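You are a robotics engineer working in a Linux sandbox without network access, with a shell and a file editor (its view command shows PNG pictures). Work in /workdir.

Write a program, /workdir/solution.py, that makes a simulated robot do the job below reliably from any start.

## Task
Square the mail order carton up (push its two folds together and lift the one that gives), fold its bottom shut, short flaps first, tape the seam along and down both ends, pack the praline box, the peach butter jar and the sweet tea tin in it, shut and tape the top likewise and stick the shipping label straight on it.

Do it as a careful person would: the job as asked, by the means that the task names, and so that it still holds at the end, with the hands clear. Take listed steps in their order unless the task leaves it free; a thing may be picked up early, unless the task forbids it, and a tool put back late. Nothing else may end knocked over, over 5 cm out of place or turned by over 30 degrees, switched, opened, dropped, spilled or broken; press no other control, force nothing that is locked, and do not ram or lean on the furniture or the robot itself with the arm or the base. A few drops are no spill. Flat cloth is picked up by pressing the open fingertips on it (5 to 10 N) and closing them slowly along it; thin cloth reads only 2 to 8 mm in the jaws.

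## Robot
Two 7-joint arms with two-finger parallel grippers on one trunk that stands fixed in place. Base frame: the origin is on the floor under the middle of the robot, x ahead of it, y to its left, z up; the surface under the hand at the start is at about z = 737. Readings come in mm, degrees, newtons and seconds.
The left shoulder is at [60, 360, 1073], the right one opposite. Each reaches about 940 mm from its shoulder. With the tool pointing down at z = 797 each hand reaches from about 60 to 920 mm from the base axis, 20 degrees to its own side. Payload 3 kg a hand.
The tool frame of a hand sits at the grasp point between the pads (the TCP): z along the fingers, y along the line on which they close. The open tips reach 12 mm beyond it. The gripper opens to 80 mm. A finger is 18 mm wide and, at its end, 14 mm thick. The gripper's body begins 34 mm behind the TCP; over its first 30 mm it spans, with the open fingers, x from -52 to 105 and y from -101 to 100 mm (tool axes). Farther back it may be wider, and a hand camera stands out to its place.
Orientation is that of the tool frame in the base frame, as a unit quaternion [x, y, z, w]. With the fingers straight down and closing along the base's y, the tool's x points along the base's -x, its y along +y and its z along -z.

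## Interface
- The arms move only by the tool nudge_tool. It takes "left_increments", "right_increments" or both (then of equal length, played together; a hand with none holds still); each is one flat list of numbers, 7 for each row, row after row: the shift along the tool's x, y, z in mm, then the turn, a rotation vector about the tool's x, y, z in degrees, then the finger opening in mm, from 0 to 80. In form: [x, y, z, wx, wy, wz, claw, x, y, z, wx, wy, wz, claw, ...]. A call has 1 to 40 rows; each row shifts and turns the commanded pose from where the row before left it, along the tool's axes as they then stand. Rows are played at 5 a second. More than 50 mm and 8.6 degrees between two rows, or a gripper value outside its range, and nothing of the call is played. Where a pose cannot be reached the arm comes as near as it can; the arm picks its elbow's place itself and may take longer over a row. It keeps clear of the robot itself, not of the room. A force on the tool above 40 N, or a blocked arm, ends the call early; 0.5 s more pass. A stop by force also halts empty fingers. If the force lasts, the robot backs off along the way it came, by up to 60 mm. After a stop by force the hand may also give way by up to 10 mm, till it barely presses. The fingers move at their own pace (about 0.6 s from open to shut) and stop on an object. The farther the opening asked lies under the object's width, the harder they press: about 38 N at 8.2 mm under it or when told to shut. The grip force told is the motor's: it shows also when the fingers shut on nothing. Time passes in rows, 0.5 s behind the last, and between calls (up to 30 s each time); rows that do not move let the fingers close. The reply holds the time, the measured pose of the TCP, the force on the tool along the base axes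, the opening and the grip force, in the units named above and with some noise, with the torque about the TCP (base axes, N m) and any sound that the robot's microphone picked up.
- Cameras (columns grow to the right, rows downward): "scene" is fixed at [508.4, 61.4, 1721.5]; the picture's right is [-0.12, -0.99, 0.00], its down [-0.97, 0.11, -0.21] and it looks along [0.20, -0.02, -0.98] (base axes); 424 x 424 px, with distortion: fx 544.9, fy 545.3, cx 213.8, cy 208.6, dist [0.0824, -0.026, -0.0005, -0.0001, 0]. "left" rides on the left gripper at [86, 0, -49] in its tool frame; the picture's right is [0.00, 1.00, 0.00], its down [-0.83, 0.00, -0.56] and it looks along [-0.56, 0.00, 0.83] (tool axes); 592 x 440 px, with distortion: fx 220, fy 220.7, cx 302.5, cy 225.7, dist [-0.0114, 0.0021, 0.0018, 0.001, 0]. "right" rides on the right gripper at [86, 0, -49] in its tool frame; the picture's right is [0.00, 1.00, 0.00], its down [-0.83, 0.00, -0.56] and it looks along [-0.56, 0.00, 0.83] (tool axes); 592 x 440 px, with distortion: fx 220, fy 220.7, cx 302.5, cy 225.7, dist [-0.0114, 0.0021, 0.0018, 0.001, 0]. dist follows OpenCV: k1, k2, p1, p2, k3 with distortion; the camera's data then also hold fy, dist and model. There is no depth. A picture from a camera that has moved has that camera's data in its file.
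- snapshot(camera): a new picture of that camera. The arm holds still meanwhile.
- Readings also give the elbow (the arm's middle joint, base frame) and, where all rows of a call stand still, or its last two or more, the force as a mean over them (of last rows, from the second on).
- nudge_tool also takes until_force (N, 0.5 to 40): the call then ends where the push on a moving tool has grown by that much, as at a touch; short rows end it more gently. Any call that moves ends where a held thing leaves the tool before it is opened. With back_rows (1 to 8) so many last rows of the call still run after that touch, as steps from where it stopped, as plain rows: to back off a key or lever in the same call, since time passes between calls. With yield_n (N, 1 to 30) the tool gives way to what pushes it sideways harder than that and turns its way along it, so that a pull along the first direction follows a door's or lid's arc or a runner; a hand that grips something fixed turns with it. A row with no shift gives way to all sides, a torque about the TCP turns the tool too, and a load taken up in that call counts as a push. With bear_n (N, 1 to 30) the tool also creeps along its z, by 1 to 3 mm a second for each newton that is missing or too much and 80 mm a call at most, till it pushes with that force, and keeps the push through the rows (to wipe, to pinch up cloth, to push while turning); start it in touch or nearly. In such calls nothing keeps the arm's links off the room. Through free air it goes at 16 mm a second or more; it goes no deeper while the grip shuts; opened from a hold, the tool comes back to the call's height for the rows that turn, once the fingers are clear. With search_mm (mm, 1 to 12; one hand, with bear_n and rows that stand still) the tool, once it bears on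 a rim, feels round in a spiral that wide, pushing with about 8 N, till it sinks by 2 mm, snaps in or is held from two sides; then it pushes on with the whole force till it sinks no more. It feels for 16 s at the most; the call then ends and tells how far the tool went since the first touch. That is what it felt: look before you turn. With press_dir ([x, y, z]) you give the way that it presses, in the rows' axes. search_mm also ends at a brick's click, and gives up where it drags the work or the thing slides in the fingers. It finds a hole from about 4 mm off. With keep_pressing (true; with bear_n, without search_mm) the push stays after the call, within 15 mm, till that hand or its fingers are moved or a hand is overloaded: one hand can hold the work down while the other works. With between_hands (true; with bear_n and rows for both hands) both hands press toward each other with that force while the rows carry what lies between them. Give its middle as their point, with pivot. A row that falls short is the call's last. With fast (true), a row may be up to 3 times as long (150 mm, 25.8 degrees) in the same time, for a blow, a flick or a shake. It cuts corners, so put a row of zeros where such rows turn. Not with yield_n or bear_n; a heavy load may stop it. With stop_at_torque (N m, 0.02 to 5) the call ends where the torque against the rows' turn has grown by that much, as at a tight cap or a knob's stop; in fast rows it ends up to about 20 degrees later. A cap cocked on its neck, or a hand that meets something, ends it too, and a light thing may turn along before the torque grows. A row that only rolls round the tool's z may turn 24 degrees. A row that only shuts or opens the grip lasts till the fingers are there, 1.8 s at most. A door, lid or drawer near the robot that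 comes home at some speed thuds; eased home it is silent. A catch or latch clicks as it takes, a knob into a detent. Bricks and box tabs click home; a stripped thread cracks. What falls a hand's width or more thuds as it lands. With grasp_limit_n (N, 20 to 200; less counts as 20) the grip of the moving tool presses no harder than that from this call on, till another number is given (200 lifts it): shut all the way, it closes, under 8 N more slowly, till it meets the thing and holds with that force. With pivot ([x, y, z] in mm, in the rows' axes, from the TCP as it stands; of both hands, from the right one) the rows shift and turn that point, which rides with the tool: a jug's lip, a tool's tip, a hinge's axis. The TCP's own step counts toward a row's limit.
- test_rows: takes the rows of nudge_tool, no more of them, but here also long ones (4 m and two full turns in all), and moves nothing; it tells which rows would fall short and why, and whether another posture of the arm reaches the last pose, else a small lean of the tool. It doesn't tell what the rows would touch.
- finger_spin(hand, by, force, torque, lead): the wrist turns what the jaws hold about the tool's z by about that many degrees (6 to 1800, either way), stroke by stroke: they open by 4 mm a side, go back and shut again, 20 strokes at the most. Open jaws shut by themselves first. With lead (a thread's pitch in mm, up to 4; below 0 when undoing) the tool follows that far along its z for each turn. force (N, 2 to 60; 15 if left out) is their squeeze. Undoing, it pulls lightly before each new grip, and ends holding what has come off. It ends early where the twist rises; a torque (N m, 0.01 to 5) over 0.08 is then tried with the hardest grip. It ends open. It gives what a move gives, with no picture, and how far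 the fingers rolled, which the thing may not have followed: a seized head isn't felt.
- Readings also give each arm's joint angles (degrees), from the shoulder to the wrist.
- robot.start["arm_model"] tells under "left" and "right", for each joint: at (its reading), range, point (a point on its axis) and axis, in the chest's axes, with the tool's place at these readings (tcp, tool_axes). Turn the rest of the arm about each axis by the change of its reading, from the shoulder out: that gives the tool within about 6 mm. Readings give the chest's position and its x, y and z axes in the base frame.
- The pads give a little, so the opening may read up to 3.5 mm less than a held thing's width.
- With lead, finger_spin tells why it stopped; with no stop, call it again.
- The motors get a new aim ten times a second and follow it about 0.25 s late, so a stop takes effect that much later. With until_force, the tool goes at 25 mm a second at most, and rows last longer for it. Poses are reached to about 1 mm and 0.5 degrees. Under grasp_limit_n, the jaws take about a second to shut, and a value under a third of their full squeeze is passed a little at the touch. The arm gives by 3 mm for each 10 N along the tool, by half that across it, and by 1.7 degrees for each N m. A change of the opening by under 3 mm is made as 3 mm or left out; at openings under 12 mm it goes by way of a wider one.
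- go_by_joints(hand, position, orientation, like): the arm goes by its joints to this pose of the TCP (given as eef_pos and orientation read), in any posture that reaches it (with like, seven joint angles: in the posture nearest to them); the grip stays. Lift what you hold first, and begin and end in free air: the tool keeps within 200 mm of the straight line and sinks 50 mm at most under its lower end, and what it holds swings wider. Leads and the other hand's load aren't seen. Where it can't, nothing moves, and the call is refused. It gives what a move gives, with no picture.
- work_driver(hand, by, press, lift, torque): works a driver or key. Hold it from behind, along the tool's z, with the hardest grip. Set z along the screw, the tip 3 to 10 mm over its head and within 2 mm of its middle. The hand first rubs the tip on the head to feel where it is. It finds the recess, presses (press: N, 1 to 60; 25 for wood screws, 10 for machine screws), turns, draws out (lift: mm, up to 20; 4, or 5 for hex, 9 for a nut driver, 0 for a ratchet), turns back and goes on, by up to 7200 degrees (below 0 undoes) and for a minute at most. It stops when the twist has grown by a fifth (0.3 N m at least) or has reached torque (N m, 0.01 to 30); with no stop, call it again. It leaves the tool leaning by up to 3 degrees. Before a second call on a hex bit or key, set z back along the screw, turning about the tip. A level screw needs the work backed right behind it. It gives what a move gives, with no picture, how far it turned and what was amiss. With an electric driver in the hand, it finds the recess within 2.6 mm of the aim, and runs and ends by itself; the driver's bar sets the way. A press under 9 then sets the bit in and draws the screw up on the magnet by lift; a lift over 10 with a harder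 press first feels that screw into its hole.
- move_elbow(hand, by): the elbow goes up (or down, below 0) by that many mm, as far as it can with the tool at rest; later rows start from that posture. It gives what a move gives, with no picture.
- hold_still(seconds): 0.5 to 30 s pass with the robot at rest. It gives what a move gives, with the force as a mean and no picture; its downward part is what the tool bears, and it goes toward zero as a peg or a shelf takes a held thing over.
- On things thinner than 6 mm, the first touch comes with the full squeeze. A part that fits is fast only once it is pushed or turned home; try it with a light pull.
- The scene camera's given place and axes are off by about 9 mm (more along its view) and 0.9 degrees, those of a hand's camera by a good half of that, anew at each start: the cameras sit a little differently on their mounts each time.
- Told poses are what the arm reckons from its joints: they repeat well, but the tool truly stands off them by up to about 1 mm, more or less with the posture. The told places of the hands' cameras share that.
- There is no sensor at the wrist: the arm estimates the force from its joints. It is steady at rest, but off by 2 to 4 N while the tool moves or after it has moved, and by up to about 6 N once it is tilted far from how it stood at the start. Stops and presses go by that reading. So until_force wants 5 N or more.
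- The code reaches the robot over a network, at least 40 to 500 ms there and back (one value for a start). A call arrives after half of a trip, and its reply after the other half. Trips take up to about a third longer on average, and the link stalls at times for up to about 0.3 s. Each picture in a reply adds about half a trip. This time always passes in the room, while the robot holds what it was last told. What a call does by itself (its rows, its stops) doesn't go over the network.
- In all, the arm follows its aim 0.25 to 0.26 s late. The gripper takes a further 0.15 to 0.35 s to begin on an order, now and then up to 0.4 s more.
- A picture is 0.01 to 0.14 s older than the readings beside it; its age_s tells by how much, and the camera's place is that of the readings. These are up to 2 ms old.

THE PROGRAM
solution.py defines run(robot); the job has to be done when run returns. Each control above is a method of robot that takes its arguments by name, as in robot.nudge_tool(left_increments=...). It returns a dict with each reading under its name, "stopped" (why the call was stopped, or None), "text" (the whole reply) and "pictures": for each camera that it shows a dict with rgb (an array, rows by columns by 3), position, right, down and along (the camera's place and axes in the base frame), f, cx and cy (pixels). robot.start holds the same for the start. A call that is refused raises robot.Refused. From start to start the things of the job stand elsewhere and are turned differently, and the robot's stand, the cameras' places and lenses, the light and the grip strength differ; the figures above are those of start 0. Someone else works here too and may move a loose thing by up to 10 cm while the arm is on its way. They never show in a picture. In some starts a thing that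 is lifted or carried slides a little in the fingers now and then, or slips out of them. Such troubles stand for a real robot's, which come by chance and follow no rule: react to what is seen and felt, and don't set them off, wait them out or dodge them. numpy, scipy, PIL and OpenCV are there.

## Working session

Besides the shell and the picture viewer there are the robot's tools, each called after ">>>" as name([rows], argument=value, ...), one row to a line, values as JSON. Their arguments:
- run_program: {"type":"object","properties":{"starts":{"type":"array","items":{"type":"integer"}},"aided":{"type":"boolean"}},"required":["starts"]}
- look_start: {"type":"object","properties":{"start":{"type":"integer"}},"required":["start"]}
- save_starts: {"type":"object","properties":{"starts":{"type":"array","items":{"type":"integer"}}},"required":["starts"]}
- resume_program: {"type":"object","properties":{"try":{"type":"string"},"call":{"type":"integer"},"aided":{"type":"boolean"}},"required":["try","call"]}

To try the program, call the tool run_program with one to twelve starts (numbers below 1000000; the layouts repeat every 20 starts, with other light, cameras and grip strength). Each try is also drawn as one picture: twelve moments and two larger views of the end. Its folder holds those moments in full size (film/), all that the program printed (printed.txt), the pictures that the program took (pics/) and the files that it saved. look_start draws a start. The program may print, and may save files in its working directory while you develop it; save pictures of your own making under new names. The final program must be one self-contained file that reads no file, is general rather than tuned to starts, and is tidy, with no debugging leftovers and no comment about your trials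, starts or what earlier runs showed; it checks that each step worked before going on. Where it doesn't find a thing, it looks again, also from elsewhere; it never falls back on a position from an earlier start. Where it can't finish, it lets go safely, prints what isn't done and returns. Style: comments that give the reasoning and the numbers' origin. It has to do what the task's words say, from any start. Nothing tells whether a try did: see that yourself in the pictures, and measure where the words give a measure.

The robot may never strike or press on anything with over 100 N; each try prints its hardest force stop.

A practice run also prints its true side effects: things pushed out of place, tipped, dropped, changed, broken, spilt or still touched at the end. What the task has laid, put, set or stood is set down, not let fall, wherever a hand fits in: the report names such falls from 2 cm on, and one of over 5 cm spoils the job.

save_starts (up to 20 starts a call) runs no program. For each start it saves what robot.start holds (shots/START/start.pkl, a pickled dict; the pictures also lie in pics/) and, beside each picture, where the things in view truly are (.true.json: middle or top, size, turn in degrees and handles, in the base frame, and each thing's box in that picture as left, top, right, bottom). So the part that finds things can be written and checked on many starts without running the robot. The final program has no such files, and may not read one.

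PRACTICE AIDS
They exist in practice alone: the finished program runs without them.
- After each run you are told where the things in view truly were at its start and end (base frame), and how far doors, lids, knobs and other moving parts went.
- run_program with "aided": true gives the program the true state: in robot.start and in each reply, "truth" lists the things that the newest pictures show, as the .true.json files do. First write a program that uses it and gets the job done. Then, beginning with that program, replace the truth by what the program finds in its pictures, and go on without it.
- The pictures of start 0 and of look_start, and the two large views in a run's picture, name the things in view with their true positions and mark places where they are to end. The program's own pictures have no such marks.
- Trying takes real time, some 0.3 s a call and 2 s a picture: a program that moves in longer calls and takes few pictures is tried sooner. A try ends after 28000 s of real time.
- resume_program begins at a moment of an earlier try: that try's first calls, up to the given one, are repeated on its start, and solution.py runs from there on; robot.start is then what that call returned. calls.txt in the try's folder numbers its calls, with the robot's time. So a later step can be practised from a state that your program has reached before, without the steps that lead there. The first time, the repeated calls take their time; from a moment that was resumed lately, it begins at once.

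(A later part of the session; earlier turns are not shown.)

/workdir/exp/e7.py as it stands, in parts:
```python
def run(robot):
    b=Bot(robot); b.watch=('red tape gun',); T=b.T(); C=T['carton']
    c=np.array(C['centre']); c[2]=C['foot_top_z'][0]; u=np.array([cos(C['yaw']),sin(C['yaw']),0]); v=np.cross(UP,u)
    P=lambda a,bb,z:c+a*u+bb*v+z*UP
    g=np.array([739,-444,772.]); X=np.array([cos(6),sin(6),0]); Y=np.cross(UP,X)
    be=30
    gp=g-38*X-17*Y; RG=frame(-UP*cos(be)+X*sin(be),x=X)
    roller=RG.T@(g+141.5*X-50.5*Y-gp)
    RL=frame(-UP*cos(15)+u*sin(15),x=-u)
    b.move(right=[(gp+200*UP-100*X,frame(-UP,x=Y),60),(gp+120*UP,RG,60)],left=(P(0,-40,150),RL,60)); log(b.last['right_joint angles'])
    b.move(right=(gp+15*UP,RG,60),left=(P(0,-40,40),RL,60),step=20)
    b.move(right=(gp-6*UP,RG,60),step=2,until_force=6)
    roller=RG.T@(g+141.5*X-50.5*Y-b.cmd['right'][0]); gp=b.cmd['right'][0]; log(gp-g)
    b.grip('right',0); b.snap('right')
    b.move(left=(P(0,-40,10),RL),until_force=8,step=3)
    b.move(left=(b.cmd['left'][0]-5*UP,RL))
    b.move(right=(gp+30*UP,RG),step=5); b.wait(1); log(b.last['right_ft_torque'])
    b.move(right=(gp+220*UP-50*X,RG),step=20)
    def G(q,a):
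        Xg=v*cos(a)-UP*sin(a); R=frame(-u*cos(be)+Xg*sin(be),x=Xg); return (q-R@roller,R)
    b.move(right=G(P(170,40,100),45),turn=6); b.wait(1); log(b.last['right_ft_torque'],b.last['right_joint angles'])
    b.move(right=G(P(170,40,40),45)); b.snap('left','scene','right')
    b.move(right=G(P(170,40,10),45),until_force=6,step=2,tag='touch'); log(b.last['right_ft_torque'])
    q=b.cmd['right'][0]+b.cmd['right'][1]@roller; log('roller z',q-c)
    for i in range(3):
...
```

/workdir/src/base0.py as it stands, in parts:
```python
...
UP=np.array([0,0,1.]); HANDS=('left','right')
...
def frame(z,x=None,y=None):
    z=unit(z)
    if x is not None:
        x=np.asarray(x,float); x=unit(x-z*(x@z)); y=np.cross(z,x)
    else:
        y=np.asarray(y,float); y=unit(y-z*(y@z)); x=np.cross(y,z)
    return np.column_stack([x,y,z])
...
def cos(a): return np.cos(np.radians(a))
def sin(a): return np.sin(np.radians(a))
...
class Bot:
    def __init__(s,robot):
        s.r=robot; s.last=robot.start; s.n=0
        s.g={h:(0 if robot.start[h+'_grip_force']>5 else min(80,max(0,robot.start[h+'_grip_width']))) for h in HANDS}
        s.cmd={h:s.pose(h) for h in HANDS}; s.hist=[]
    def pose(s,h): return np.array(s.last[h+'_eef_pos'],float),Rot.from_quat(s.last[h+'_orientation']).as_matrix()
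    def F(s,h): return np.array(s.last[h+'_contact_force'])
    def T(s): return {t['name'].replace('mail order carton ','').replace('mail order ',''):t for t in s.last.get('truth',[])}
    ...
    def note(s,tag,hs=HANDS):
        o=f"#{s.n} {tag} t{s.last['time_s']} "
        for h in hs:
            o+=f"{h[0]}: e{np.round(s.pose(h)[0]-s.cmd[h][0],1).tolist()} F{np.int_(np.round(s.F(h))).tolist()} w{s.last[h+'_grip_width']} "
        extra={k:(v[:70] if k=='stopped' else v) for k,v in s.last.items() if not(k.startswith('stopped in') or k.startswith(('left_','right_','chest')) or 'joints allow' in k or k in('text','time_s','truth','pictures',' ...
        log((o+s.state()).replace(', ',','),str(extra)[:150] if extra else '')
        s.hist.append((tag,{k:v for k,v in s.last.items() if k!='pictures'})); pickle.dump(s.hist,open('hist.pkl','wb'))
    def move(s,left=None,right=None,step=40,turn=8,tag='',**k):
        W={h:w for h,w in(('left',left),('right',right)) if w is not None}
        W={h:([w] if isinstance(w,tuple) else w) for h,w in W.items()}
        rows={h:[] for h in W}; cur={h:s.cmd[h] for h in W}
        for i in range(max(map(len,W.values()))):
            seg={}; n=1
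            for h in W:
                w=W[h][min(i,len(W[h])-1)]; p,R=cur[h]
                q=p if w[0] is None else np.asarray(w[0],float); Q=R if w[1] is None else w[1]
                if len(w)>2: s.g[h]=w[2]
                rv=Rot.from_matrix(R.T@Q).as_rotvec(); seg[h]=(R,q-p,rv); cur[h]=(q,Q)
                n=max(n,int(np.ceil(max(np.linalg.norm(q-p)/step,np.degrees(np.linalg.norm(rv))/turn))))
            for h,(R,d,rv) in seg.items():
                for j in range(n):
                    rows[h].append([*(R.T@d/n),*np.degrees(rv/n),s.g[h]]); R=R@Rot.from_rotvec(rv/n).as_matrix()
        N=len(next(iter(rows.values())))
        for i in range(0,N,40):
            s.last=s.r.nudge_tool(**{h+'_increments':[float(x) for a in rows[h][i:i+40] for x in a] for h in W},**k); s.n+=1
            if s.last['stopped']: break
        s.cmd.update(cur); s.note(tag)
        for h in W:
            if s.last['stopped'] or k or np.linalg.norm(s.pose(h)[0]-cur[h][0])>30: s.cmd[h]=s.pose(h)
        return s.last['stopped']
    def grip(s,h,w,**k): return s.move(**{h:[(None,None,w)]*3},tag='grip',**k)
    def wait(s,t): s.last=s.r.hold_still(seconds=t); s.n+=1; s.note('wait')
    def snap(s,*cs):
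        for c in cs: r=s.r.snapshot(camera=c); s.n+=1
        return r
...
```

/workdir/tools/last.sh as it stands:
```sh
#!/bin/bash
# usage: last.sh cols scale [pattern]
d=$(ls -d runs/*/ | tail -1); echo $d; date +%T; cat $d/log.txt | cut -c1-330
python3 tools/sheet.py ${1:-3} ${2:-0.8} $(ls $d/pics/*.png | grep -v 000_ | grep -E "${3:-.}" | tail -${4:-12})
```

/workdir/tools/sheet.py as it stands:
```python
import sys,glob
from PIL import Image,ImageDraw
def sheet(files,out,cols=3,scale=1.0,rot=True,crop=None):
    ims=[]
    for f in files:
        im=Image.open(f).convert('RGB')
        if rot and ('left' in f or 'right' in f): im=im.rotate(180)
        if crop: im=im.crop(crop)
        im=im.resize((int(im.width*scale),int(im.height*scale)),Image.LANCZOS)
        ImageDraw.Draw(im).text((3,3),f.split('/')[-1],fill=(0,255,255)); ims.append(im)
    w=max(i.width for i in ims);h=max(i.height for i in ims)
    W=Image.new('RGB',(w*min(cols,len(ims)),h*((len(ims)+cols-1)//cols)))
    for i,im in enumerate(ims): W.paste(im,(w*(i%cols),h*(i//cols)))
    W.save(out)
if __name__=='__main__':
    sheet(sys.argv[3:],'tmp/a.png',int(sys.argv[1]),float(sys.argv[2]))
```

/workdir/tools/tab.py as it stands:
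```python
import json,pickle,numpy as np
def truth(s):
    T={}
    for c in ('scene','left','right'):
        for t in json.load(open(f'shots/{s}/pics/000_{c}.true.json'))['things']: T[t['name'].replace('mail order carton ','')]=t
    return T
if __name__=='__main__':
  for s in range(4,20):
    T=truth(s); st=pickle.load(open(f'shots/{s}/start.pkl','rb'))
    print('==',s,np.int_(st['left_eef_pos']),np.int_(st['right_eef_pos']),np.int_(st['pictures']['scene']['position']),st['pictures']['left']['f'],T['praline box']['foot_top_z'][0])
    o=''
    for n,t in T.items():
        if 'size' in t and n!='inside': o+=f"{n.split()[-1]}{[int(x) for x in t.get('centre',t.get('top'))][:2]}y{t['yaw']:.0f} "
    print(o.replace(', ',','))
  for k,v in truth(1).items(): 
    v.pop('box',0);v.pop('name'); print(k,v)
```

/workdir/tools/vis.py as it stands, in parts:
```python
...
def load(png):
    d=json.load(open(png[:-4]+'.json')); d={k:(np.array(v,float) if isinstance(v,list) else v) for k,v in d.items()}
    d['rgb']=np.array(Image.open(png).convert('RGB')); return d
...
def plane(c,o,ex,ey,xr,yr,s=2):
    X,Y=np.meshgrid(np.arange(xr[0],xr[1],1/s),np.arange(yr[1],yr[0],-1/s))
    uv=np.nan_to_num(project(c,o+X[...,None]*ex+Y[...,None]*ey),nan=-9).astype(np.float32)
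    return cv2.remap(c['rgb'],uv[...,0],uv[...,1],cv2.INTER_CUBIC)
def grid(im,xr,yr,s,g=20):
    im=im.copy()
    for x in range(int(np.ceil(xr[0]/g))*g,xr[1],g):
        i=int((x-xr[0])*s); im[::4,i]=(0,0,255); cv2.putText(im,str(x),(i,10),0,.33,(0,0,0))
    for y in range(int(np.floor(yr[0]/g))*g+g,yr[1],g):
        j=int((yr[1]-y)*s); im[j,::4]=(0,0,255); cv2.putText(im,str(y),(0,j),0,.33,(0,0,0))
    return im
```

View /workdir/tmp/a.png

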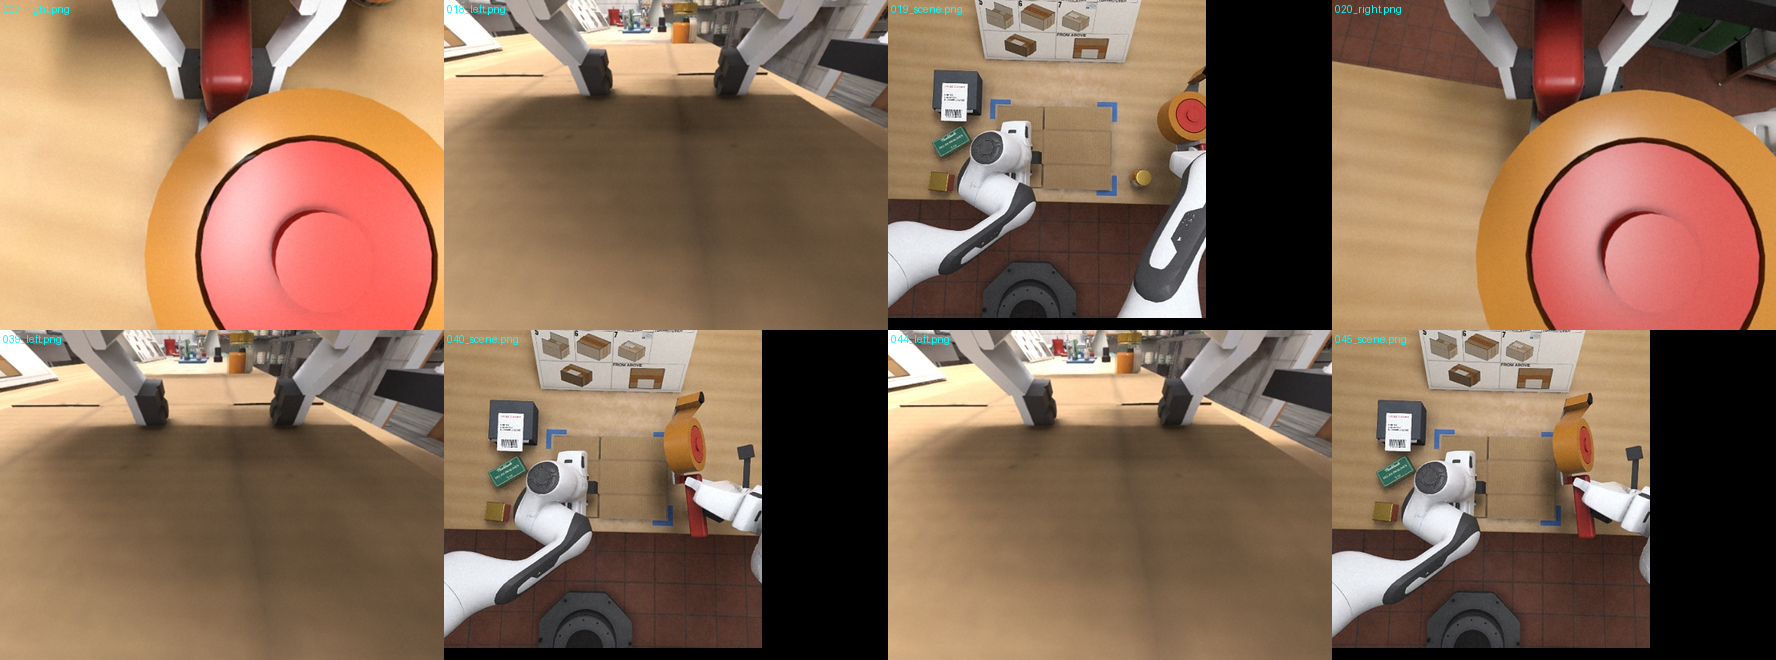

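```bash
cd /workdir; cat > tools/mock.py <<'E'
"""kinematic stand-in: checks reach only"""
import sys,pickle,json,os,numpy as np
from scipy.spatial.transform import Rotation as Rot
sys.path.insert(0,'/workdir/tools')
def rodr(a,t):
    K=np.array([[0,-a[2],a[1]],[a[2],0,-a[0]],[-a[1],a[0],0]]); return np.eye(3)+np.sin(t)*K+(1-np.cos(t))*K@K
class Arm:
    def __init__(s,m):
        s.at=np.radians(m['at']); s.ax=np.array(m['axis']); s.ax/=np.linalg.norm(s.ax,axis=1)[:,None]; s.pt=np.array(m['point'])+[0,0,1073.]
        s.lo,s.hi=np.radians(m['range']).T; s.tcp=np.array(m['tcp'])+[0,0,1073.]; s.R=Rot.from_matrix(np.array(m['tool_axes']).T).as_matrix()
    def fk(s,q):
        R=np.eye(3); t=np.zeros(3); A=[];P=[]
        for i in range(7):
            A.append(R@s.ax[i]); P.append(R@s.pt[i]+t); Q=rodr(s.ax[i],q[i]-s.at[i]); t=t+R@(s.pt[i]-Q@s.pt[i]); R=R@Q
        return R@s.tcp+t,R@s.R,np.array(A),np.array(P)
    def ik(s,q,p,R,it=25,null=.04):
        q=q.copy()
        for k in range(it):
            x,Q,A,P=s.fk(q); e=np.r_[(p-x)/300,Rot.from_matrix(R@Q.T).as_rotvec()]
            if k>2 and np.linalg.norm(e)<1e-4: break
            J=np.vstack([np.cross(A,x-P).T/300,A.T])
            m=np.minimum(q-s.lo,s.hi-q); w=np.clip(m/.25,.01,1); Jp=(w[:,None]*J.T)@np.linalg.inv((J*w)@J.T+1e-4*np.eye(6))
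            dq=Jp@e
            if k<2:
                g=np.exp(-(q-s.lo)/.3)-np.exp(-(s.hi-q)/.3); g[2]-=.15*q[2]; dq+=null*(np.eye(7)-np.linalg.pinv(J)@J)@g*4
            dq*=min(1,.3/abs(dq).max()) if abs(dq).max()>0 else 1
            q=np.clip(q+dq,s.lo,s.hi); q[3]=max(q[3],np.radians(27))
        x,Q,A,P=s.fk(q); return q,np.linalg.norm(p-x),np.degrees(Rot.from_matrix(R@Q.T).magnitude())
ST=pickle.load(open('/workdir/shots/0/start.pkl','rb')); ARM={h:Arm(ST['arm_model'][h]) for h in('left','right')}
class Mock:
    class Refused(Exception): pass
    def __init__(s,start):
        s.start=start; s.q={h:np.radians(start[h+'_joint angles']) for h in ARM}; s.w={h:start[h+'_grip_width'] for h in ARM}; s.t=0
        s.cmd={h:(np.array(start[h+'_eef_pos']),Rot.from_quat(start[h+'_orientation']).as_matrix()) for h in ARM}
    def reply(s,**k):
        r=dict(stopped=None,time_s=round(s.t,1),text='',truth=s.start.get('truth',[]),pictures=s.start.get('pictures',{}),**k)
        for h in ARM:
            p,R=s.cmd[h]
            r.update({h+'_eef_pos':p.tolist(),h+'_orientation':Rot.from_matrix(R).as_quat().tolist(),h+'_contact_force':[0,0,0],h+'_ft_torque':[0,0,0],h+'_grip_width':s.w[h],h+'_grip_force':0,h+'_joint angles':np.round(np.degrees(s.q[h])).tolist(),h+'_elbow':ARM[h].fk(s.q[h])[3][3].tolist()})
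        return r
    def nudge_tool(s,**k):
        ex={}
        for h in ARM:
            rows=np.reshape(k.get(h+'_increments',[]),(-1,7))
            for i,r in enumerate(rows):
                assert np.linalg.norm(r[:3])<=50 and np.linalg.norm(r[3:6])<=8.6
                p,R=s.cmd[h]; p=p+R@r[:3]; R=R@Rot.from_rotvec(np.radians(r[3:6])).as_matrix(); s.cmd[h]=(p,R); s.w[h]=r[6]
                s.q[h],e,a=ARM[h].ik(s.q[h],p,R)
                if e>2 or a>1: ex[h+' MOCK short']=f'row {i} {e:.0f}mm {a:.0f}deg'
            if len(rows): n=len(rows)
        s.t+=n*.2+.7
        return s.reply(**ex)
    def go_by_joints(s,hand,position,orientation,like=None):
        p=np.array(position); R=Rot.from_quat(orientation).as_matrix()
        s.q[hand],e,a=ARM[hand].ik(np.radians(like) if like else s.q[hand],p,R,200); s.cmd[hand]=(p,R)
        return s.reply(**({'MOCK short':e} if e>2 or a>1 else {}))
    def snapshot(s,camera): return s.reply()
    def hold_still(s,seconds): return s.reply()
    def move_elbow(s,**k): return s.reply()
if __name__=='__main__':
    os.chdir('/workdir')
    if len(sys.argv)>2:
        H=pickle.load(open(f'runs/{sys.argv[1]}/hist.pkl','rb')); calls={int(l.split()[0]):float(l.split()[1]) for l in open(f'runs/{sys.argv[1]}/calls.txt')}
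        t=calls[int(sys.argv[2])]; st=[r for g,r in H if r['time_s']<=t+.06][-1]
    else:
        from tab import truth
        n=int(sys.argv[1])%20; st=pickle.load(open(f'shots/{n}/start.pkl','rb')); st['truth']=list(truth(n).values())
    src=open('solution.py').read(); os.chdir('tmp'); G={'MOCK':True}; exec(compile(src,'/workdir/solution.py','exec'),G)
    def note(s,tag,hs=None):
        ex={k:v for k,v in s.last.items() if 'MOCK' in k}
        m=min(np.degrees(np.minimum(s.r.q[h]-ARM[h].lo,ARM[h].hi-s.r.q[h])).min() for h in ARM)
        if ex or m<8 or os.environ.get('V'): print(s.n,tag,*[np.int_(s.last[h+'_joint angles']).tolist() for h in ARM],ex or '')
    G['Bot'].note=note
    m=Mock(st); G['run'](m); print('mock done',round(m.t))
E
python3 - <<'E'
import re
s=open('/workdir/src/base0.py').read()
s=s.replace("        s.cmd.update(cur); s.note(tag)\n","        s.cmd.update(cur); s.note(tag)\n        if any('out of reach' in x for x in s.last): raise RuntimeError('reach '+tag)\n")
s=s.replace("            if s.last['stopped']: break","            if s.last['stopped'] or any('out of reach' in x for x in s.last): break")
s=s.replace("(v[:70] if k=='stopped' else v)","(v[11:50] if k=='stopped' else v)")
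open('/workdir/src/base0.py','w').write(s)
E
sed -i 's/frame(-UP,x=Y)/frame(-UP,x=-Y)/' exp/e7.py; cat src/base0.py exp/e7.py > solution.py; V=1 python3 tools/mock.py 1 | head -13
```

```text
1  [19, 42, 16, 87, 4, 45, -66] [-34, 28, 23, 124, -4, 2, -197] 
2  [21, 53, 13, 85, 5, 36, -69] [-28, 43, 14, 119, -23, -8, -182] 
3  [21, 53, 13, 85, 5, 36, -69] [-26, 46, 10, 115, -38, -10, -168] 
4 grip [21, 53, 13, 85, 5, 36, -69] [-27, 46, 10, 115, -41, -10, -165] 
6  [23, 57, 11, 83, 7, 35, -71] [-27, 46, 10, 115, -41, -10, -165] 
7  [24, 57, 11, 82, 8, 35, -71] [-27, 46, 10, 115, -41, -10, -165] 
8  [24, 57, 11, 82, 8, 35, -71] [-31, 42, 14, 116, -46, -6, -162] 
9 wait [24, 57, 11, 82, 8, 35, -71] [-31, 42, 14, 116, -46, -6, -162] 
10  [24, 57, 11, 82, 8, 35, -71] [-81, 22, 66, 132, -33, 13, -176] 
11  [24, 57, 11, 82, 8, 35, -71] [-75, 67, 84, 138, 12, 4, -140] 
12 wait [24, 57, 11, 82, 8, 35, -71] [-75, 67, 84, 138, 12, 4, -140] 
13  [24, 57, 11, 82, 8, 35, -71] [-72, 73, 77, 137, 9, 1, -146] 
17 touch [24, 57, 11, 82, 8, 35, -71] [-71, 76, 74, 136, 7, 0, -148] 
```

>>> run_program(starts=[1], aided=true)

```text
start 1: the program ran to its end; ended at 55 s after 31 calls; force stops 0; side effects: mo carton left is still touched; mo gun is still touched; picture: runs/009_start1/film.png
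truly, at the start (base frame, mm): mail order carton middle [709.0, -55.0, 744.0], turned -94.0 degrees; praline box middle [729.0, 164.0, 763.0], turned -61.0 degrees; mail order carton inside top [665.0, -52.0, 816.0], turned -94.0 degrees; peach butter jar middle [605.0, -369.0, 776.0], turned -84.0 degrees; sweet tea tin middle [617.0, 191.0, 776.0], turned -99.0 degrees; shipping label middle [832.0, 143.0, 818.0], turned -94.0 degrees; mail order carton back bottom flap middle [615.0, -189.0, 753.0], turned to 0.0 degrees (shut 90.0, open 0.0); mail order carton front bottom flap middle [623.0, -50.0, 744.0], turned to 0.0 degrees (shut 90.0, open 0.0); mail order carton back wall middle [701.0, -195.0, 753.0], turned to 178.0 degrees (shut 90.0, open 0.0); label feeder middle [863.0, 141.0, 780.0], turned -94.0 degrees; mail order carton left bottom flap middle [629.0, -20.0, 751.0], turned to 0.0 degrees (shut 90.0, open 0.0); mail order carton left wall middle [711.0, -25.0, 751.0], turned to 2.0 degrees (shut 90.0, open 0.0); mail order carton left top flap middle [794.0, -30.0, 751.0], turned to 0.0 degrees (shut 90.0, open 0.0); mail order carton back top flap middle [787.0, -200.0, 753.0], turned to 0.0 degrees (shut 90.0, open 0.0)
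truly, at the end (base frame, mm): praline box middle [729.0, 164.0, 763.0], turned -61.0 degrees; peach butter jar middle [605.0, -369.0, 776.0], turned -84.0 degrees; sweet tea tin middle [617.0, 191.0, 776.0], turned -99.0 degrees; shipping label middle [832.0, 143.0, 818.0], turned -94.0 degrees; mail order carton left wall middle [712.0, -25.0, 751.0], turned to 2.0 degrees (shut 90.0, open 0.0); mail order carton front bottom flap middle [624.0, -50.0, 744.0], turned to 0.0 degrees (shut 90.0, open 0.0); mail order carton left bottom flap middle [629.0, -20.0, 750.0], turned to 0.4 degrees (shut 90.0, open 0.0); red tape gun middle [535.0, -213.0, 932.0], turned -5.0 degrees; mail order carton left top flap middle [794.0, -31.0, 751.0], turned to 0.0 degrees (shut 90.0, open 0.0); mail order carton front top flap middle [796.0, -61.0, 744.0], turned to 0.0 degrees (shut 90.0, open 0.0); mail order carton back wall middle [701.0, -195.0, 753.0], turned to 178.0 degrees (shut 90.0, open 0.0); mail order carton back bottom flap middle [615.0, -190.0, 753.0], turned to 0.5 degrees (shut 90.0, open 0.0); mail order carton back top flap middle [787.0, -200.0, 753.0], turned to 0.0 degrees (shut 90.0, open 0.0); label feeder middle [863.0, 141.0, 780.0], turned -94.0 degrees; carton leaflet middle [1063.0, -147.0, 875.0], turned -94.0 degrees
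truly, parts that move: mail order carton back bottom flap turns from 90 (shut) to 0 (open) degrees: 0 at the start, 0 to 0.5 on the way, 0.5 at the end; mail order carton front bottom flap turns from 90 (shut) to 0 (open) degrees: 0 at the start, -0.1 to 0 on the way, 0 at the end; mail order carton back wall turns from 90 (shut) to 0 (open) degrees: 178 at the start, 178 to 178 on the way, 178 at the end; mail order carton left bottom flap turns from 90 (shut) to 0 (open) degrees: 0 at the start, 0 to 0.5 on the way, 0.4 at the end; mail order carton left wall turns from 90 (shut) to 0 (open) degrees: 2 at the start, 2 to 2 on the way, 2 at the end; mail order carton left top flap turns from 90 (shut) to 0 (open) degrees: 0 at the start, 0 to 0 on the way, 0 at the end; mail order carton back top flap turns from 90 (shut) to 0 (open) degrees: 0 at the start, 0 to 0 on the way, 0 at the end; mail order carton front top flap turns from 90 (shut) to 0 (open) degrees: 0 at the start, 0 to 0 on the way, 0 at the end
```

```bash
cd /workdir; tools/last.sh 4 0.75 'scene|left' | sed 's/wall.*t\[[^]]*\]//; s/l: e[^F]*//'
```

```text
runs/009_start1/
22:05:26
#1  t6.4 F[0,1,0] w60.2 r: e[0.3,1.0,0.4] F[-1,-1,-1] w60.2  ton [709,-55,744] y-94 t0 gun [739,-444,772] y6 t0 
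[-33.0, 27.9, 22.7, 124.3, -4.4, 1.1, -196.7]
#2  t9.0 F[-1,0,0] w60.2 r: e[1.2,0.1,0.8] F[-2,-1,-2] w60.2  ton [709,-55,744] y-94 t0 gun [739,-444,772] y6 t0 
#3  t11.4 F[-1,0,0] w60.2 r: e[0.8,-0.0,9.4] F[-1,-1,1] w60.2  ton [709,-55,744] y-94 t0 gun [739,-444,772] y6 t0 {'stopped': 'row 8 (right hand): the force on the to'}
[-35.2, -20.9, 3.4]
#4 grip t13.5 F[-1,0,0] w60.2 r: e[0.0,-0.1,-0.5] F[-2,-1,0] w22.1  ton [709,-55,744] y-94 t0 gun [740,-444,772] y6 t0 
#6  t15.9 F[0,2,2] w60.2 r: e[0.2,0.0,-0.4] F[-1,-1,-1] w22.1  ton [709,-55,744] y-94 t0 gun [740,-444,772] y6 t0 {'stopped': 'row 7 (left hand): the force on the too'}
#7  t16.8 F[-1,4,9] w59.8 r: e[-0.4,-0.1,-0.7] F[-3,-1,-1] w22.1  ton [709,-55,744] y-94 t0 gun [740,-444,772] y6 t0 
#8  t18.7 F[-2,4,10] w59.8 r: e[-0.7,0.0,-0.1] F[0,-1,-6] w22.1  ton [709,-55,744] y-94 t0 gun [739,-444,802] y6 t0 
#9 wait t20.4 F[-2,4,9] w59.8 r: e[-0.6,-0.1,-0.2] F[0,-1,-5] w22.1  ton [709,-55,744] y-94 t0 gun [739,-444,802] y6 t0 
[0.25, 0.39, -0.19]
#10  t23.8 F[-1,4,9] w59.8 r: e[0.6,-0.2,0.5] F[-1,-2,-5] w22.1  ton [709,-55,744] y-94 t0 gun [691,-449,992] y6 t0 
#11  t28.3 F[-1,3,9] w59.8 r: e[1.7,-0.4,-0.7] F[-1,-3,-5] w22.1  ton [710,-55,744] y-94 t0 gun [675,-223,978] y-5 t90 
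#12 wait t30.0 F[-1,3,9] w59.8 r: e[1.5,-0.2,-0.3] F[-1,-2,-5] w22.1  ton [710,-55,744] y-94 t0 gun [675,-223,978] y-5 t90 
[0.45, 0.15, -0.2] [-74.3, 57.6, 85.5, 134.6, 43.1, 10.0, -164.3]
#13  t31.2 F[0,3,8] w59.8 r: e[1.6,0.0,-0.1] F[-2,-4,-6] w22.1  ton [710,-55,744] y-94 t0 gun [675,-223,919] y-5 t89 
#17 touch t35.2 F[0,2,2] w60.2 r: e[1.4,0.1,12.7] F[-1,-4,-2] w22.1  gun [675,-223,902] y-4 t90 {'stopped': 'row 11 (right hand): the force on the t'}
[0.39, 0.12, -0.01]
roller z [30.8, -172.3, 23.7]
#18 press t36.4 F[-1,1,4] w59.8 r: e[-0.4,-0.5,1.6] F[-2,-2,2] w22.1  gun [676,-224,901] y-4 t90 
[0.57, -0.34, -0.35]
#19 press t37.5 F[-2,1,5] w59.8 r: e[0.0,-0.2,2.9] F[-3,-3,6] w22.1  gun [677,-223,899] y-4 t90 
[0.47, -0.7, -0.3]
#20 press t38.6 F[-2,1,5] w59.8 r: e[-0.2,-0.1,3.5] F[-4,-4,4] w22.7  gun [677,-223,897] y-4 t90 
[0.58, -0.8, -0.25]
#21 drag10 t39.9 F[-2,1,5] w59.8 r: e[0.8,-0.3,2.7] F[1,-4,2] w22.7  gun [668,-223,896] y-5 t90 
[0.85, -0.81, -0.18]
#22 drag30 t41.8 F[-1,2,5] w59.8 r: e[0.3,-0.6,2.8] F[2,-4,0] w23.0  gun [647,-222,896] y-5 t90 
[0.96, -0.69, 0.09]
#23 drag60 t44.1 F[-1,2,4] w59.8 r: e[-0.4,-0.4,2.7] F[-1,-3,1] w23.0  gun [617,-220,896] y-5 t89 
[0.75, -0.62, -0.23]
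#24 drag100 t47.0 F[-2,2,5] w59.8 r: e[-0.1,-0.4,2.5] F[0,-3,0] w23.0  gun [577,-217,896] y-5 t89 
[0.76, -0.65, -0.09]
#27 up10 t49.2 F[-1,1,3] w60.2 r: e[-0.3,-0.3,1.1] F[0,-3,-2] w22.1  gun [567,-216,902] y-5 t90 
[0.91, -0.26, -0.08]
#28 up20 t50.7 F[0,1,1] w60.2 r: e[-0.2,0.4,-0.1] F[0,-4,-6] w22.1  gun [556,-215,909] y-5 t90 
[0.7, 0.06, -0.17]
#29 up40 t53.8 F[-1,1,1] w59.8 r: e[-1.6,0.3,2.3] F[0,-3,-8] w22.1  gun [535,-213,932] y-5 t90 
[0.75, 0.2, -0.22]
```

View /workdir/tmp/a.png

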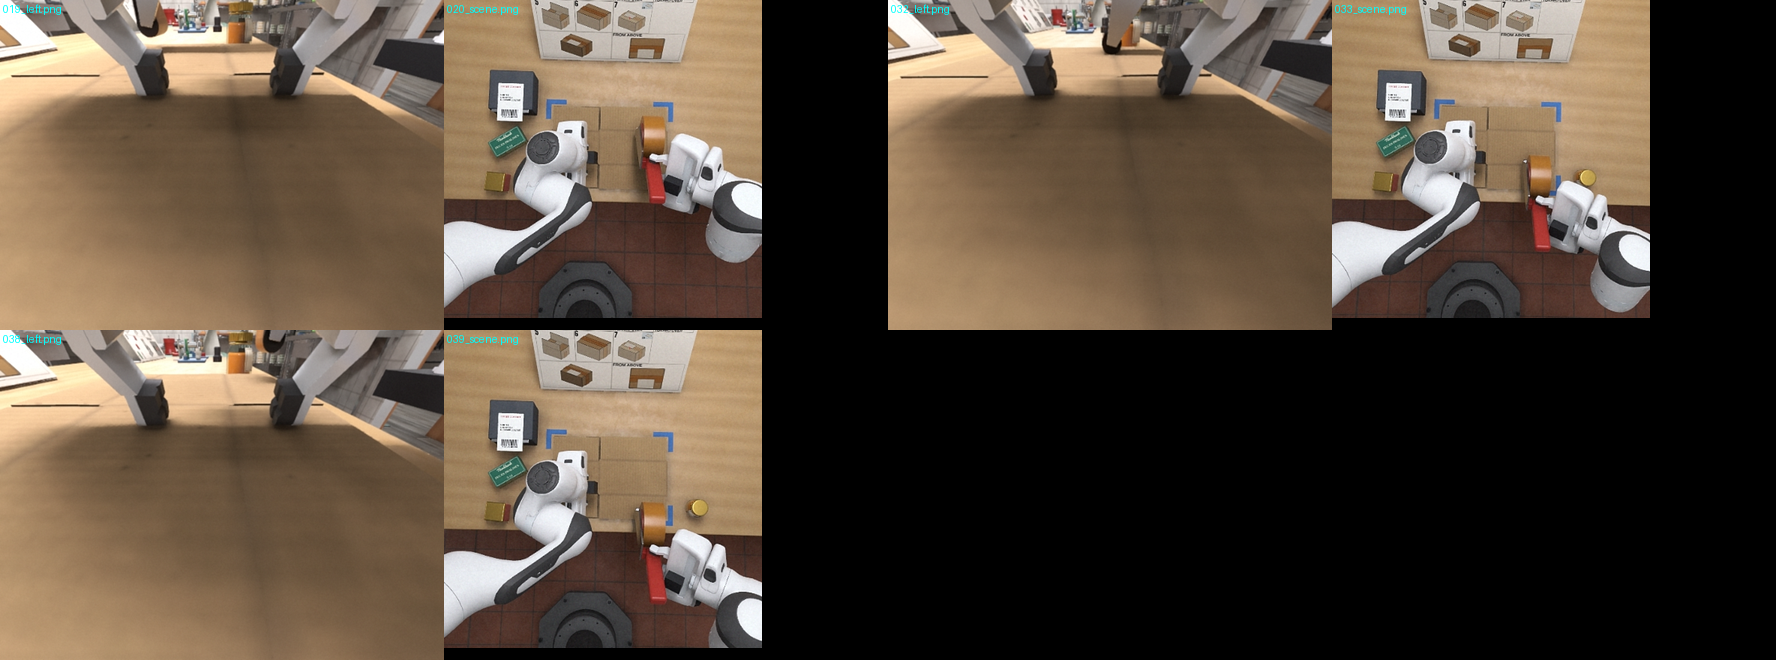

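```bash
cd /workdir; python3 -c "
import sys; sys.path.insert(0,'tools')
from vis import *
from tab import *
R=[]
for s in range(20):
    T=truth(s); z=T['praline box']['foot_top_z'][0]
    c=load(f'shots/{s}/pics/000_right.png'); im=plane(c,np.array([0,0,z]),np.array([0,-1,0]),np.array([1,0,0]),(-480,620),(480,1020),.4)
    c=load(f'shots/{s}/pics/000_left.png'); im2=plane(c,np.array([0,0,z]),np.array([0,-1,0]),np.array([1,0,0]),(-480,620),(480,1020),.4)
    k=int((480-T['left wall']['centre'][1])*.4); im[:,:k]=im2[:,:k]
    for n,t in T.items():
        if 'foot_top_z' in t and n not in('mail order carton','red tape gun'):
            a=np.radians(t['yaw']); e=np.array([np.cos(a),np.sin(a)]);f=np.array([-e[1],e[0]])
            P=np.array([t['centre'][:2]+e*i*t['size'][0]/2+f*j*t['size'][1]/2 for i,j in((1,1),(1,-1),(-1,-1),(-1,1))])
            cv2.polylines(im,[np.int32(np.c_[(480-P[:,1])*.4,(1020-P[:,0])*.4])],True,(0,255,255))
    im=grid(im,(-480,620),(480,1020),.4,100); cv2.putText(im,str(s),(410,205),0,.6,(255,255,255),2); R.append(im)
Image.fromarray(np.vstack([np.hstack(R[i:i+4]) for i in range(0,20,4)])).save('tmp/a.png')
"
```

```text
(no output)
```

View /workdir/tmp/a.png

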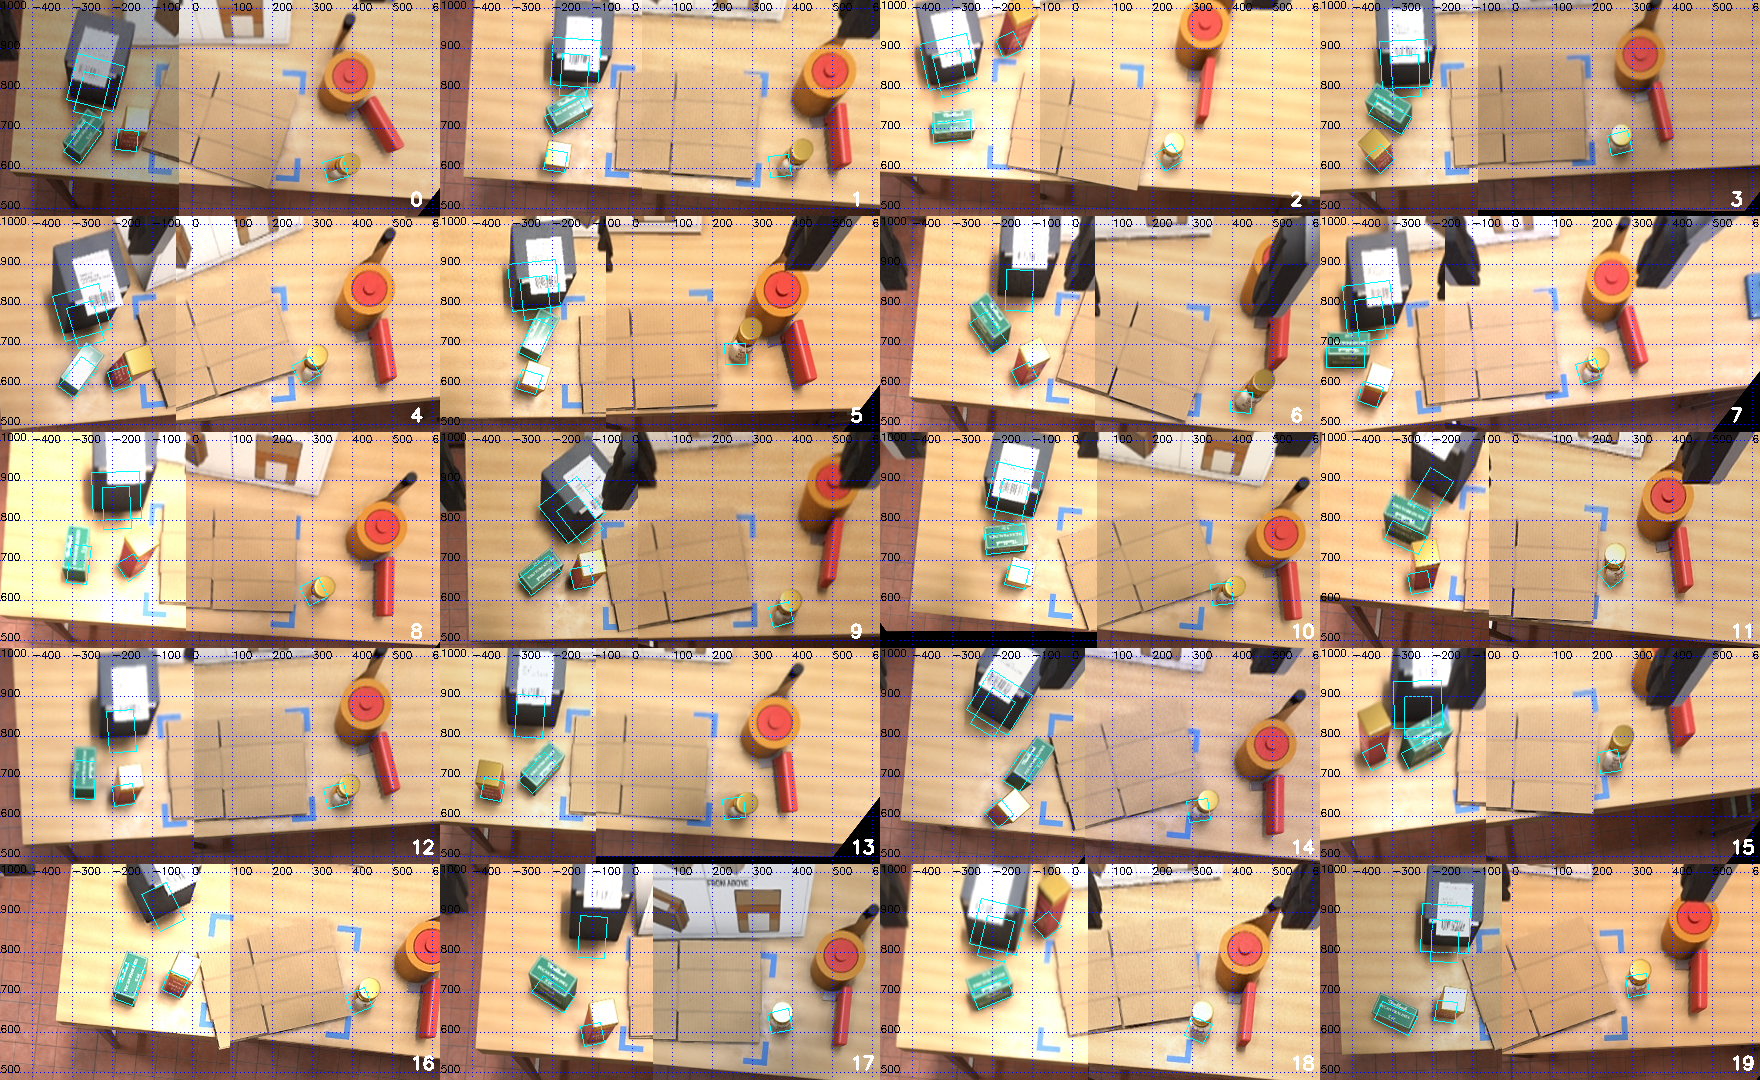

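```bash
cd /workdir; cat > exp/e8.py <<'E'
def run(robot):
    b=Bot(robot); T=b.T(); C=T['carton']
    c=np.array(C['centre']); c[2]=C['foot_top_z'][0]; u=np.array([cos(C['yaw']),sin(C['yaw']),0]); v=np.cross(UP,u)
    P=lambda a,bb,z:c+a*u+bb*v+z*UP
    side=np.array([-9,0,3.])
    def L(q,lean=0):
        R=frame(-UP*cos(lean)-u*sin(lean),x=-u); return (q-R@side,R,50)
    def Rr(q,lean=0):
        R=frame(-UP*cos(lean)+u*sin(lean),x=u); return (q-R@side,R,50)
    b.move(left=L(P(-110,0,150)),right=Rr(P(250,0,150),15))
    b.move(left=L(P(-110,0,10)),right=Rr(P(250,0,10.5),15),step=20)
    b.move(left=L(P(-100+14,0,10)),right=Rr(P(240-14,0,10.5),15),step=2,tag='squeeze')
    def both(ts,dv=0):
        l=[];r=[]
        for t,s in ts:
            l.append(L(P(-100+s,dv,10))); r.append(Rr(P(100+140*cos(t)-s,dv,5.5+140*sin(t)),np.interp(t,[10,25],[15,0])))
        return dict(left=l,right=r)
    sq=lambda t:np.interp(t,[2,15,27,39,50],[14,13,10,6,4])
    for a,e in((2,8),(8,16),(16,30),(30,48)):
        b.move(**both([(t,sq(t)) for t in np.linspace(a,e,7)[1:]]),tag=f'arc{e}')
    b.move(**both([(48,4)],-60),step=6,tag='drag')
    b.move(**both([(t,np.interp(t,[28,48],[0,4])) for t in np.linspace(48,28,7)[1:]],-60),tag='back')
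    b.move(**both([(28,-10)],-60),step=1,tag='off')
    b.move(left=L(P(-130,-60,150)))
    c=c-60*v
    if 'MOCK' not in globals(): c[:2]=b.T()['carton']['centre'][:2]
    RP=frame(v,x=u)
    b.move(left=[(P(-100,-200,150),frame(v-UP+.5*u,x=UP),30),(P(0,-170,2),RP,30)])
    b.snap('left','scene')
    b.move(left=(P(0,-112,2),RP,20),step=8); b.grip('left',0); b.snap('left')
    arc=lambda t:Rr(P(103+140*cos(t),0,140*sin(t)-5))
    b.move(right=Rr(P(115+140*cos(28),0,140*sin(28)-15)))
    for a,e in((24,45),(45,70),(70,90),(90,110)):
        b.move(right=[arc(t) for t in np.linspace(a,e,8)[1:]],tag=f'arc{e}')
    b.snap('left')
    b.move(right=[arc(t) for t in np.linspace(110,65,15)[1:]],tag='back')
    b.wait(5); b.wait(15); b.snap('left')
E
cat src/base0.py exp/e8.py > solution.py; V=1 python3 tools/mock.py 1 | sed -n '1,3p;11,30p'
```

```text
1  [14, 42, 14, 83, -11, 56, -64] [6, 28, 1, 105, -20, 51, -65] 
2  [16, 56, 10, 80, -12, 44, -64] [7, 44, -1, 103, -23, 39, -61] 
3 squeeze [20, 58, 8, 77, -9, 46, -63] [9, 44, 0, 101, -23, 40, -59] 
11  [21, 31, 4, 102, -3, 47, -68] [1, 28, 6, 121, -5, 31, -76] 
12  [73, 53, -12, 120, -117, 78, -92] [1, 28, 6, 121, -5, 31, -76] 
15  [69, 56, -14, 113, -122, 74, -94] [1, 28, 6, 121, -5, 31, -76] 
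16 grip [68, 56, -14, 113, -122, 74, -94] [1, 28, 6, 121, -5, 31, -76] 
18  [68, 56, -14, 113, -122, 74, -94] [0, 31, 5, 121, -6, 28, -76] 
19 arc45 [68, 56, -14, 113, -122, 74, -94] [4, 26, 6, 120, -5, 34, -73] 
20 arc70 [68, 56, -14, 113, -122, 74, -94] [8, 24, 7, 117, -4, 39, -69] 
21 arc90 [68, 56, -14, 113, -122, 74, -94] [12, 26, 7, 113, -4, 41, -64] 
22 arc110 [68, 56, -14, 113, -122, 74, -94] [17, 29, 6, 108, -5, 42, -60] 
24 back [68, 56, -14, 113, -122, 74, -94] [10, 24, 3, 118, -2, 38, -71] 
25 wait [68, 56, -14, 113, -122, 74, -94] [10, 24, 3, 118, -2, 38, -71] 
26 wait [68, 56, -14, 113, -122, 74, -94] [10, 24, 3, 118, -2, 38, -71] 
mock done 48
```

>>> run_program(starts=[1], aided=true)

```text
start 1: the program ran to its end; ended at 71 s after 27 calls; force stops 2, the hardest at 53 N; side effects: none; picture: runs/010_start1/film.png
truly, at the start (base frame, mm): mail order carton middle [709.0, -55.0, 744.0], turned -94.0 degrees; praline box middle [729.0, 164.0, 763.0], turned -61.0 degrees; mail order carton inside top [665.0, -52.0, 816.0], turned -94.0 degrees; peach butter jar middle [605.0, -369.0, 776.0], turned -84.0 degrees; sweet tea tin middle [617.0, 191.0, 776.0], turned -99.0 degrees; shipping label middle [832.0, 143.0, 818.0], turned -94.0 degrees; mail order carton back bottom flap middle [615.0, -189.0, 753.0], turned to 0.0 degrees (shut 90.0, open 0.0); mail order carton front bottom flap middle [623.0, -50.0, 744.0], turned to 0.0 degrees (shut 90.0, open 0.0); mail order carton back wall middle [701.0, -195.0, 753.0], turned to 178.0 degrees (shut 90.0, open 0.0); label feeder middle [863.0, 141.0, 780.0], turned -94.0 degrees; mail order carton left bottom flap middle [629.0, -20.0, 751.0], turned to 0.0 degrees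 (shut 90.0, open 0.0); mail order carton left wall middle [711.0, -25.0, 751.0], turned to 2.0 degrees (shut 90.0, open 0.0); mail order carton left top flap middle [794.0, -30.0, 751.0], turned to 0.0 degrees (shut 90.0, open 0.0); mail order carton back top flap middle [787.0, -200.0, 753.0], turned to 0.0 degrees (shut 90.0, open 0.0)
truly, at the end (base frame, mm): praline box middle [729.0, 164.0, 763.0], turned -61.0 degrees; mail order carton inside top [653.0, -60.0, 816.0], turned -86.0 degrees; sweet tea tin middle [617.0, 191.0, 776.0], turned -99.0 degrees; shipping label middle [832.0, 143.0, 818.0], turned -94.0 degrees; mail order carton front bottom flap middle [612.0, -63.0, 745.0], turned to 0.2 degrees (shut 90.0, open 0.0); mail order carton left bottom flap middle [613.0, -32.0, 751.0], turned to 0.2 degrees (shut 90.0, open 0.0); mail order carton back wall middle [707.0, -196.0, 753.0], turned to 178.0 degrees (shut 90.0, open 0.0); mail order carton right wall middle [709.0, -226.0, 747.0], turned to 2.0 degrees (shut 90.0, open 0.0); mail order carton right bottom flap middle [627.0, -232.0, 747.0], turned to -0.0 degrees (shut 90.0, open 0.0); mail order carton back bottom flap middle [621.0, -202.0, 753.0], turned to 0.3 degrees (shut 90.0, open 0.0); mail order carton left wall middle [696.0, -27.0, 751.0], turned to 2.0 degrees (shut 90.0, open 0.0); mail order carton right top flap middle [791.0, -221.0, 747.0], turned to -0.0 degrees (shut 90.0, open 0.0); mail order carton back top flap middle [793.0, -190.0, 753.0], turned to 0.3 degrees (shut 90.0, open 0.0); mail order carton front top flap middle [784.0, -51.0, 745.0], turned to 0.3 degrees (shut 90.0, open 0.0); mail order carton left top flap middle [778.0, -21.0, 751.0], turned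 to 0.2 degrees (shut 90.0, open 0.0); red tape gun middle [739.0, -444.0, 772.0], turned 6.0 degrees
truly, parts that move: mail order carton back bottom flap turns from 90 (shut) to 0 (open) degrees: 0 at the start, 0 to 0.3 on the way, 0.3 at the end; mail order carton front bottom flap turns from 90 (shut) to 0 (open) degrees: 0 at the start, -0.1 to 0.2 on the way, 0.2 at the end; mail order carton back wall turns from 90 (shut) to 0 (open) degrees: 178 at the start, 178 to 178 on the way, 178 at the end; mail order carton left bottom flap turns from 90 (shut) to 0 (open) degrees: 0 at the start, 0 to 0.2 on the way, 0.2 at the end; mail order carton left wall turns from 90 (shut) to 0 (open) degrees: 2 at the start, 2 to 2.1 on the way, 2 at the end; mail order carton left top flap turns from 90 (shut) to 0 (open) degrees: 0 at the start, 0 to 0.2 on the way, 0.2 at the end; mail order carton back top flap turns from 90 (shut) to 0 (open) degrees: 0 at the start, 0 to 0.3 on the way, 0.3 at the end; mail order carton front top flap turns from 90 (shut) to 0 (open) degrees: 0 at the start, -0.1 to 0.3 on the way, 0.3 at the end
```

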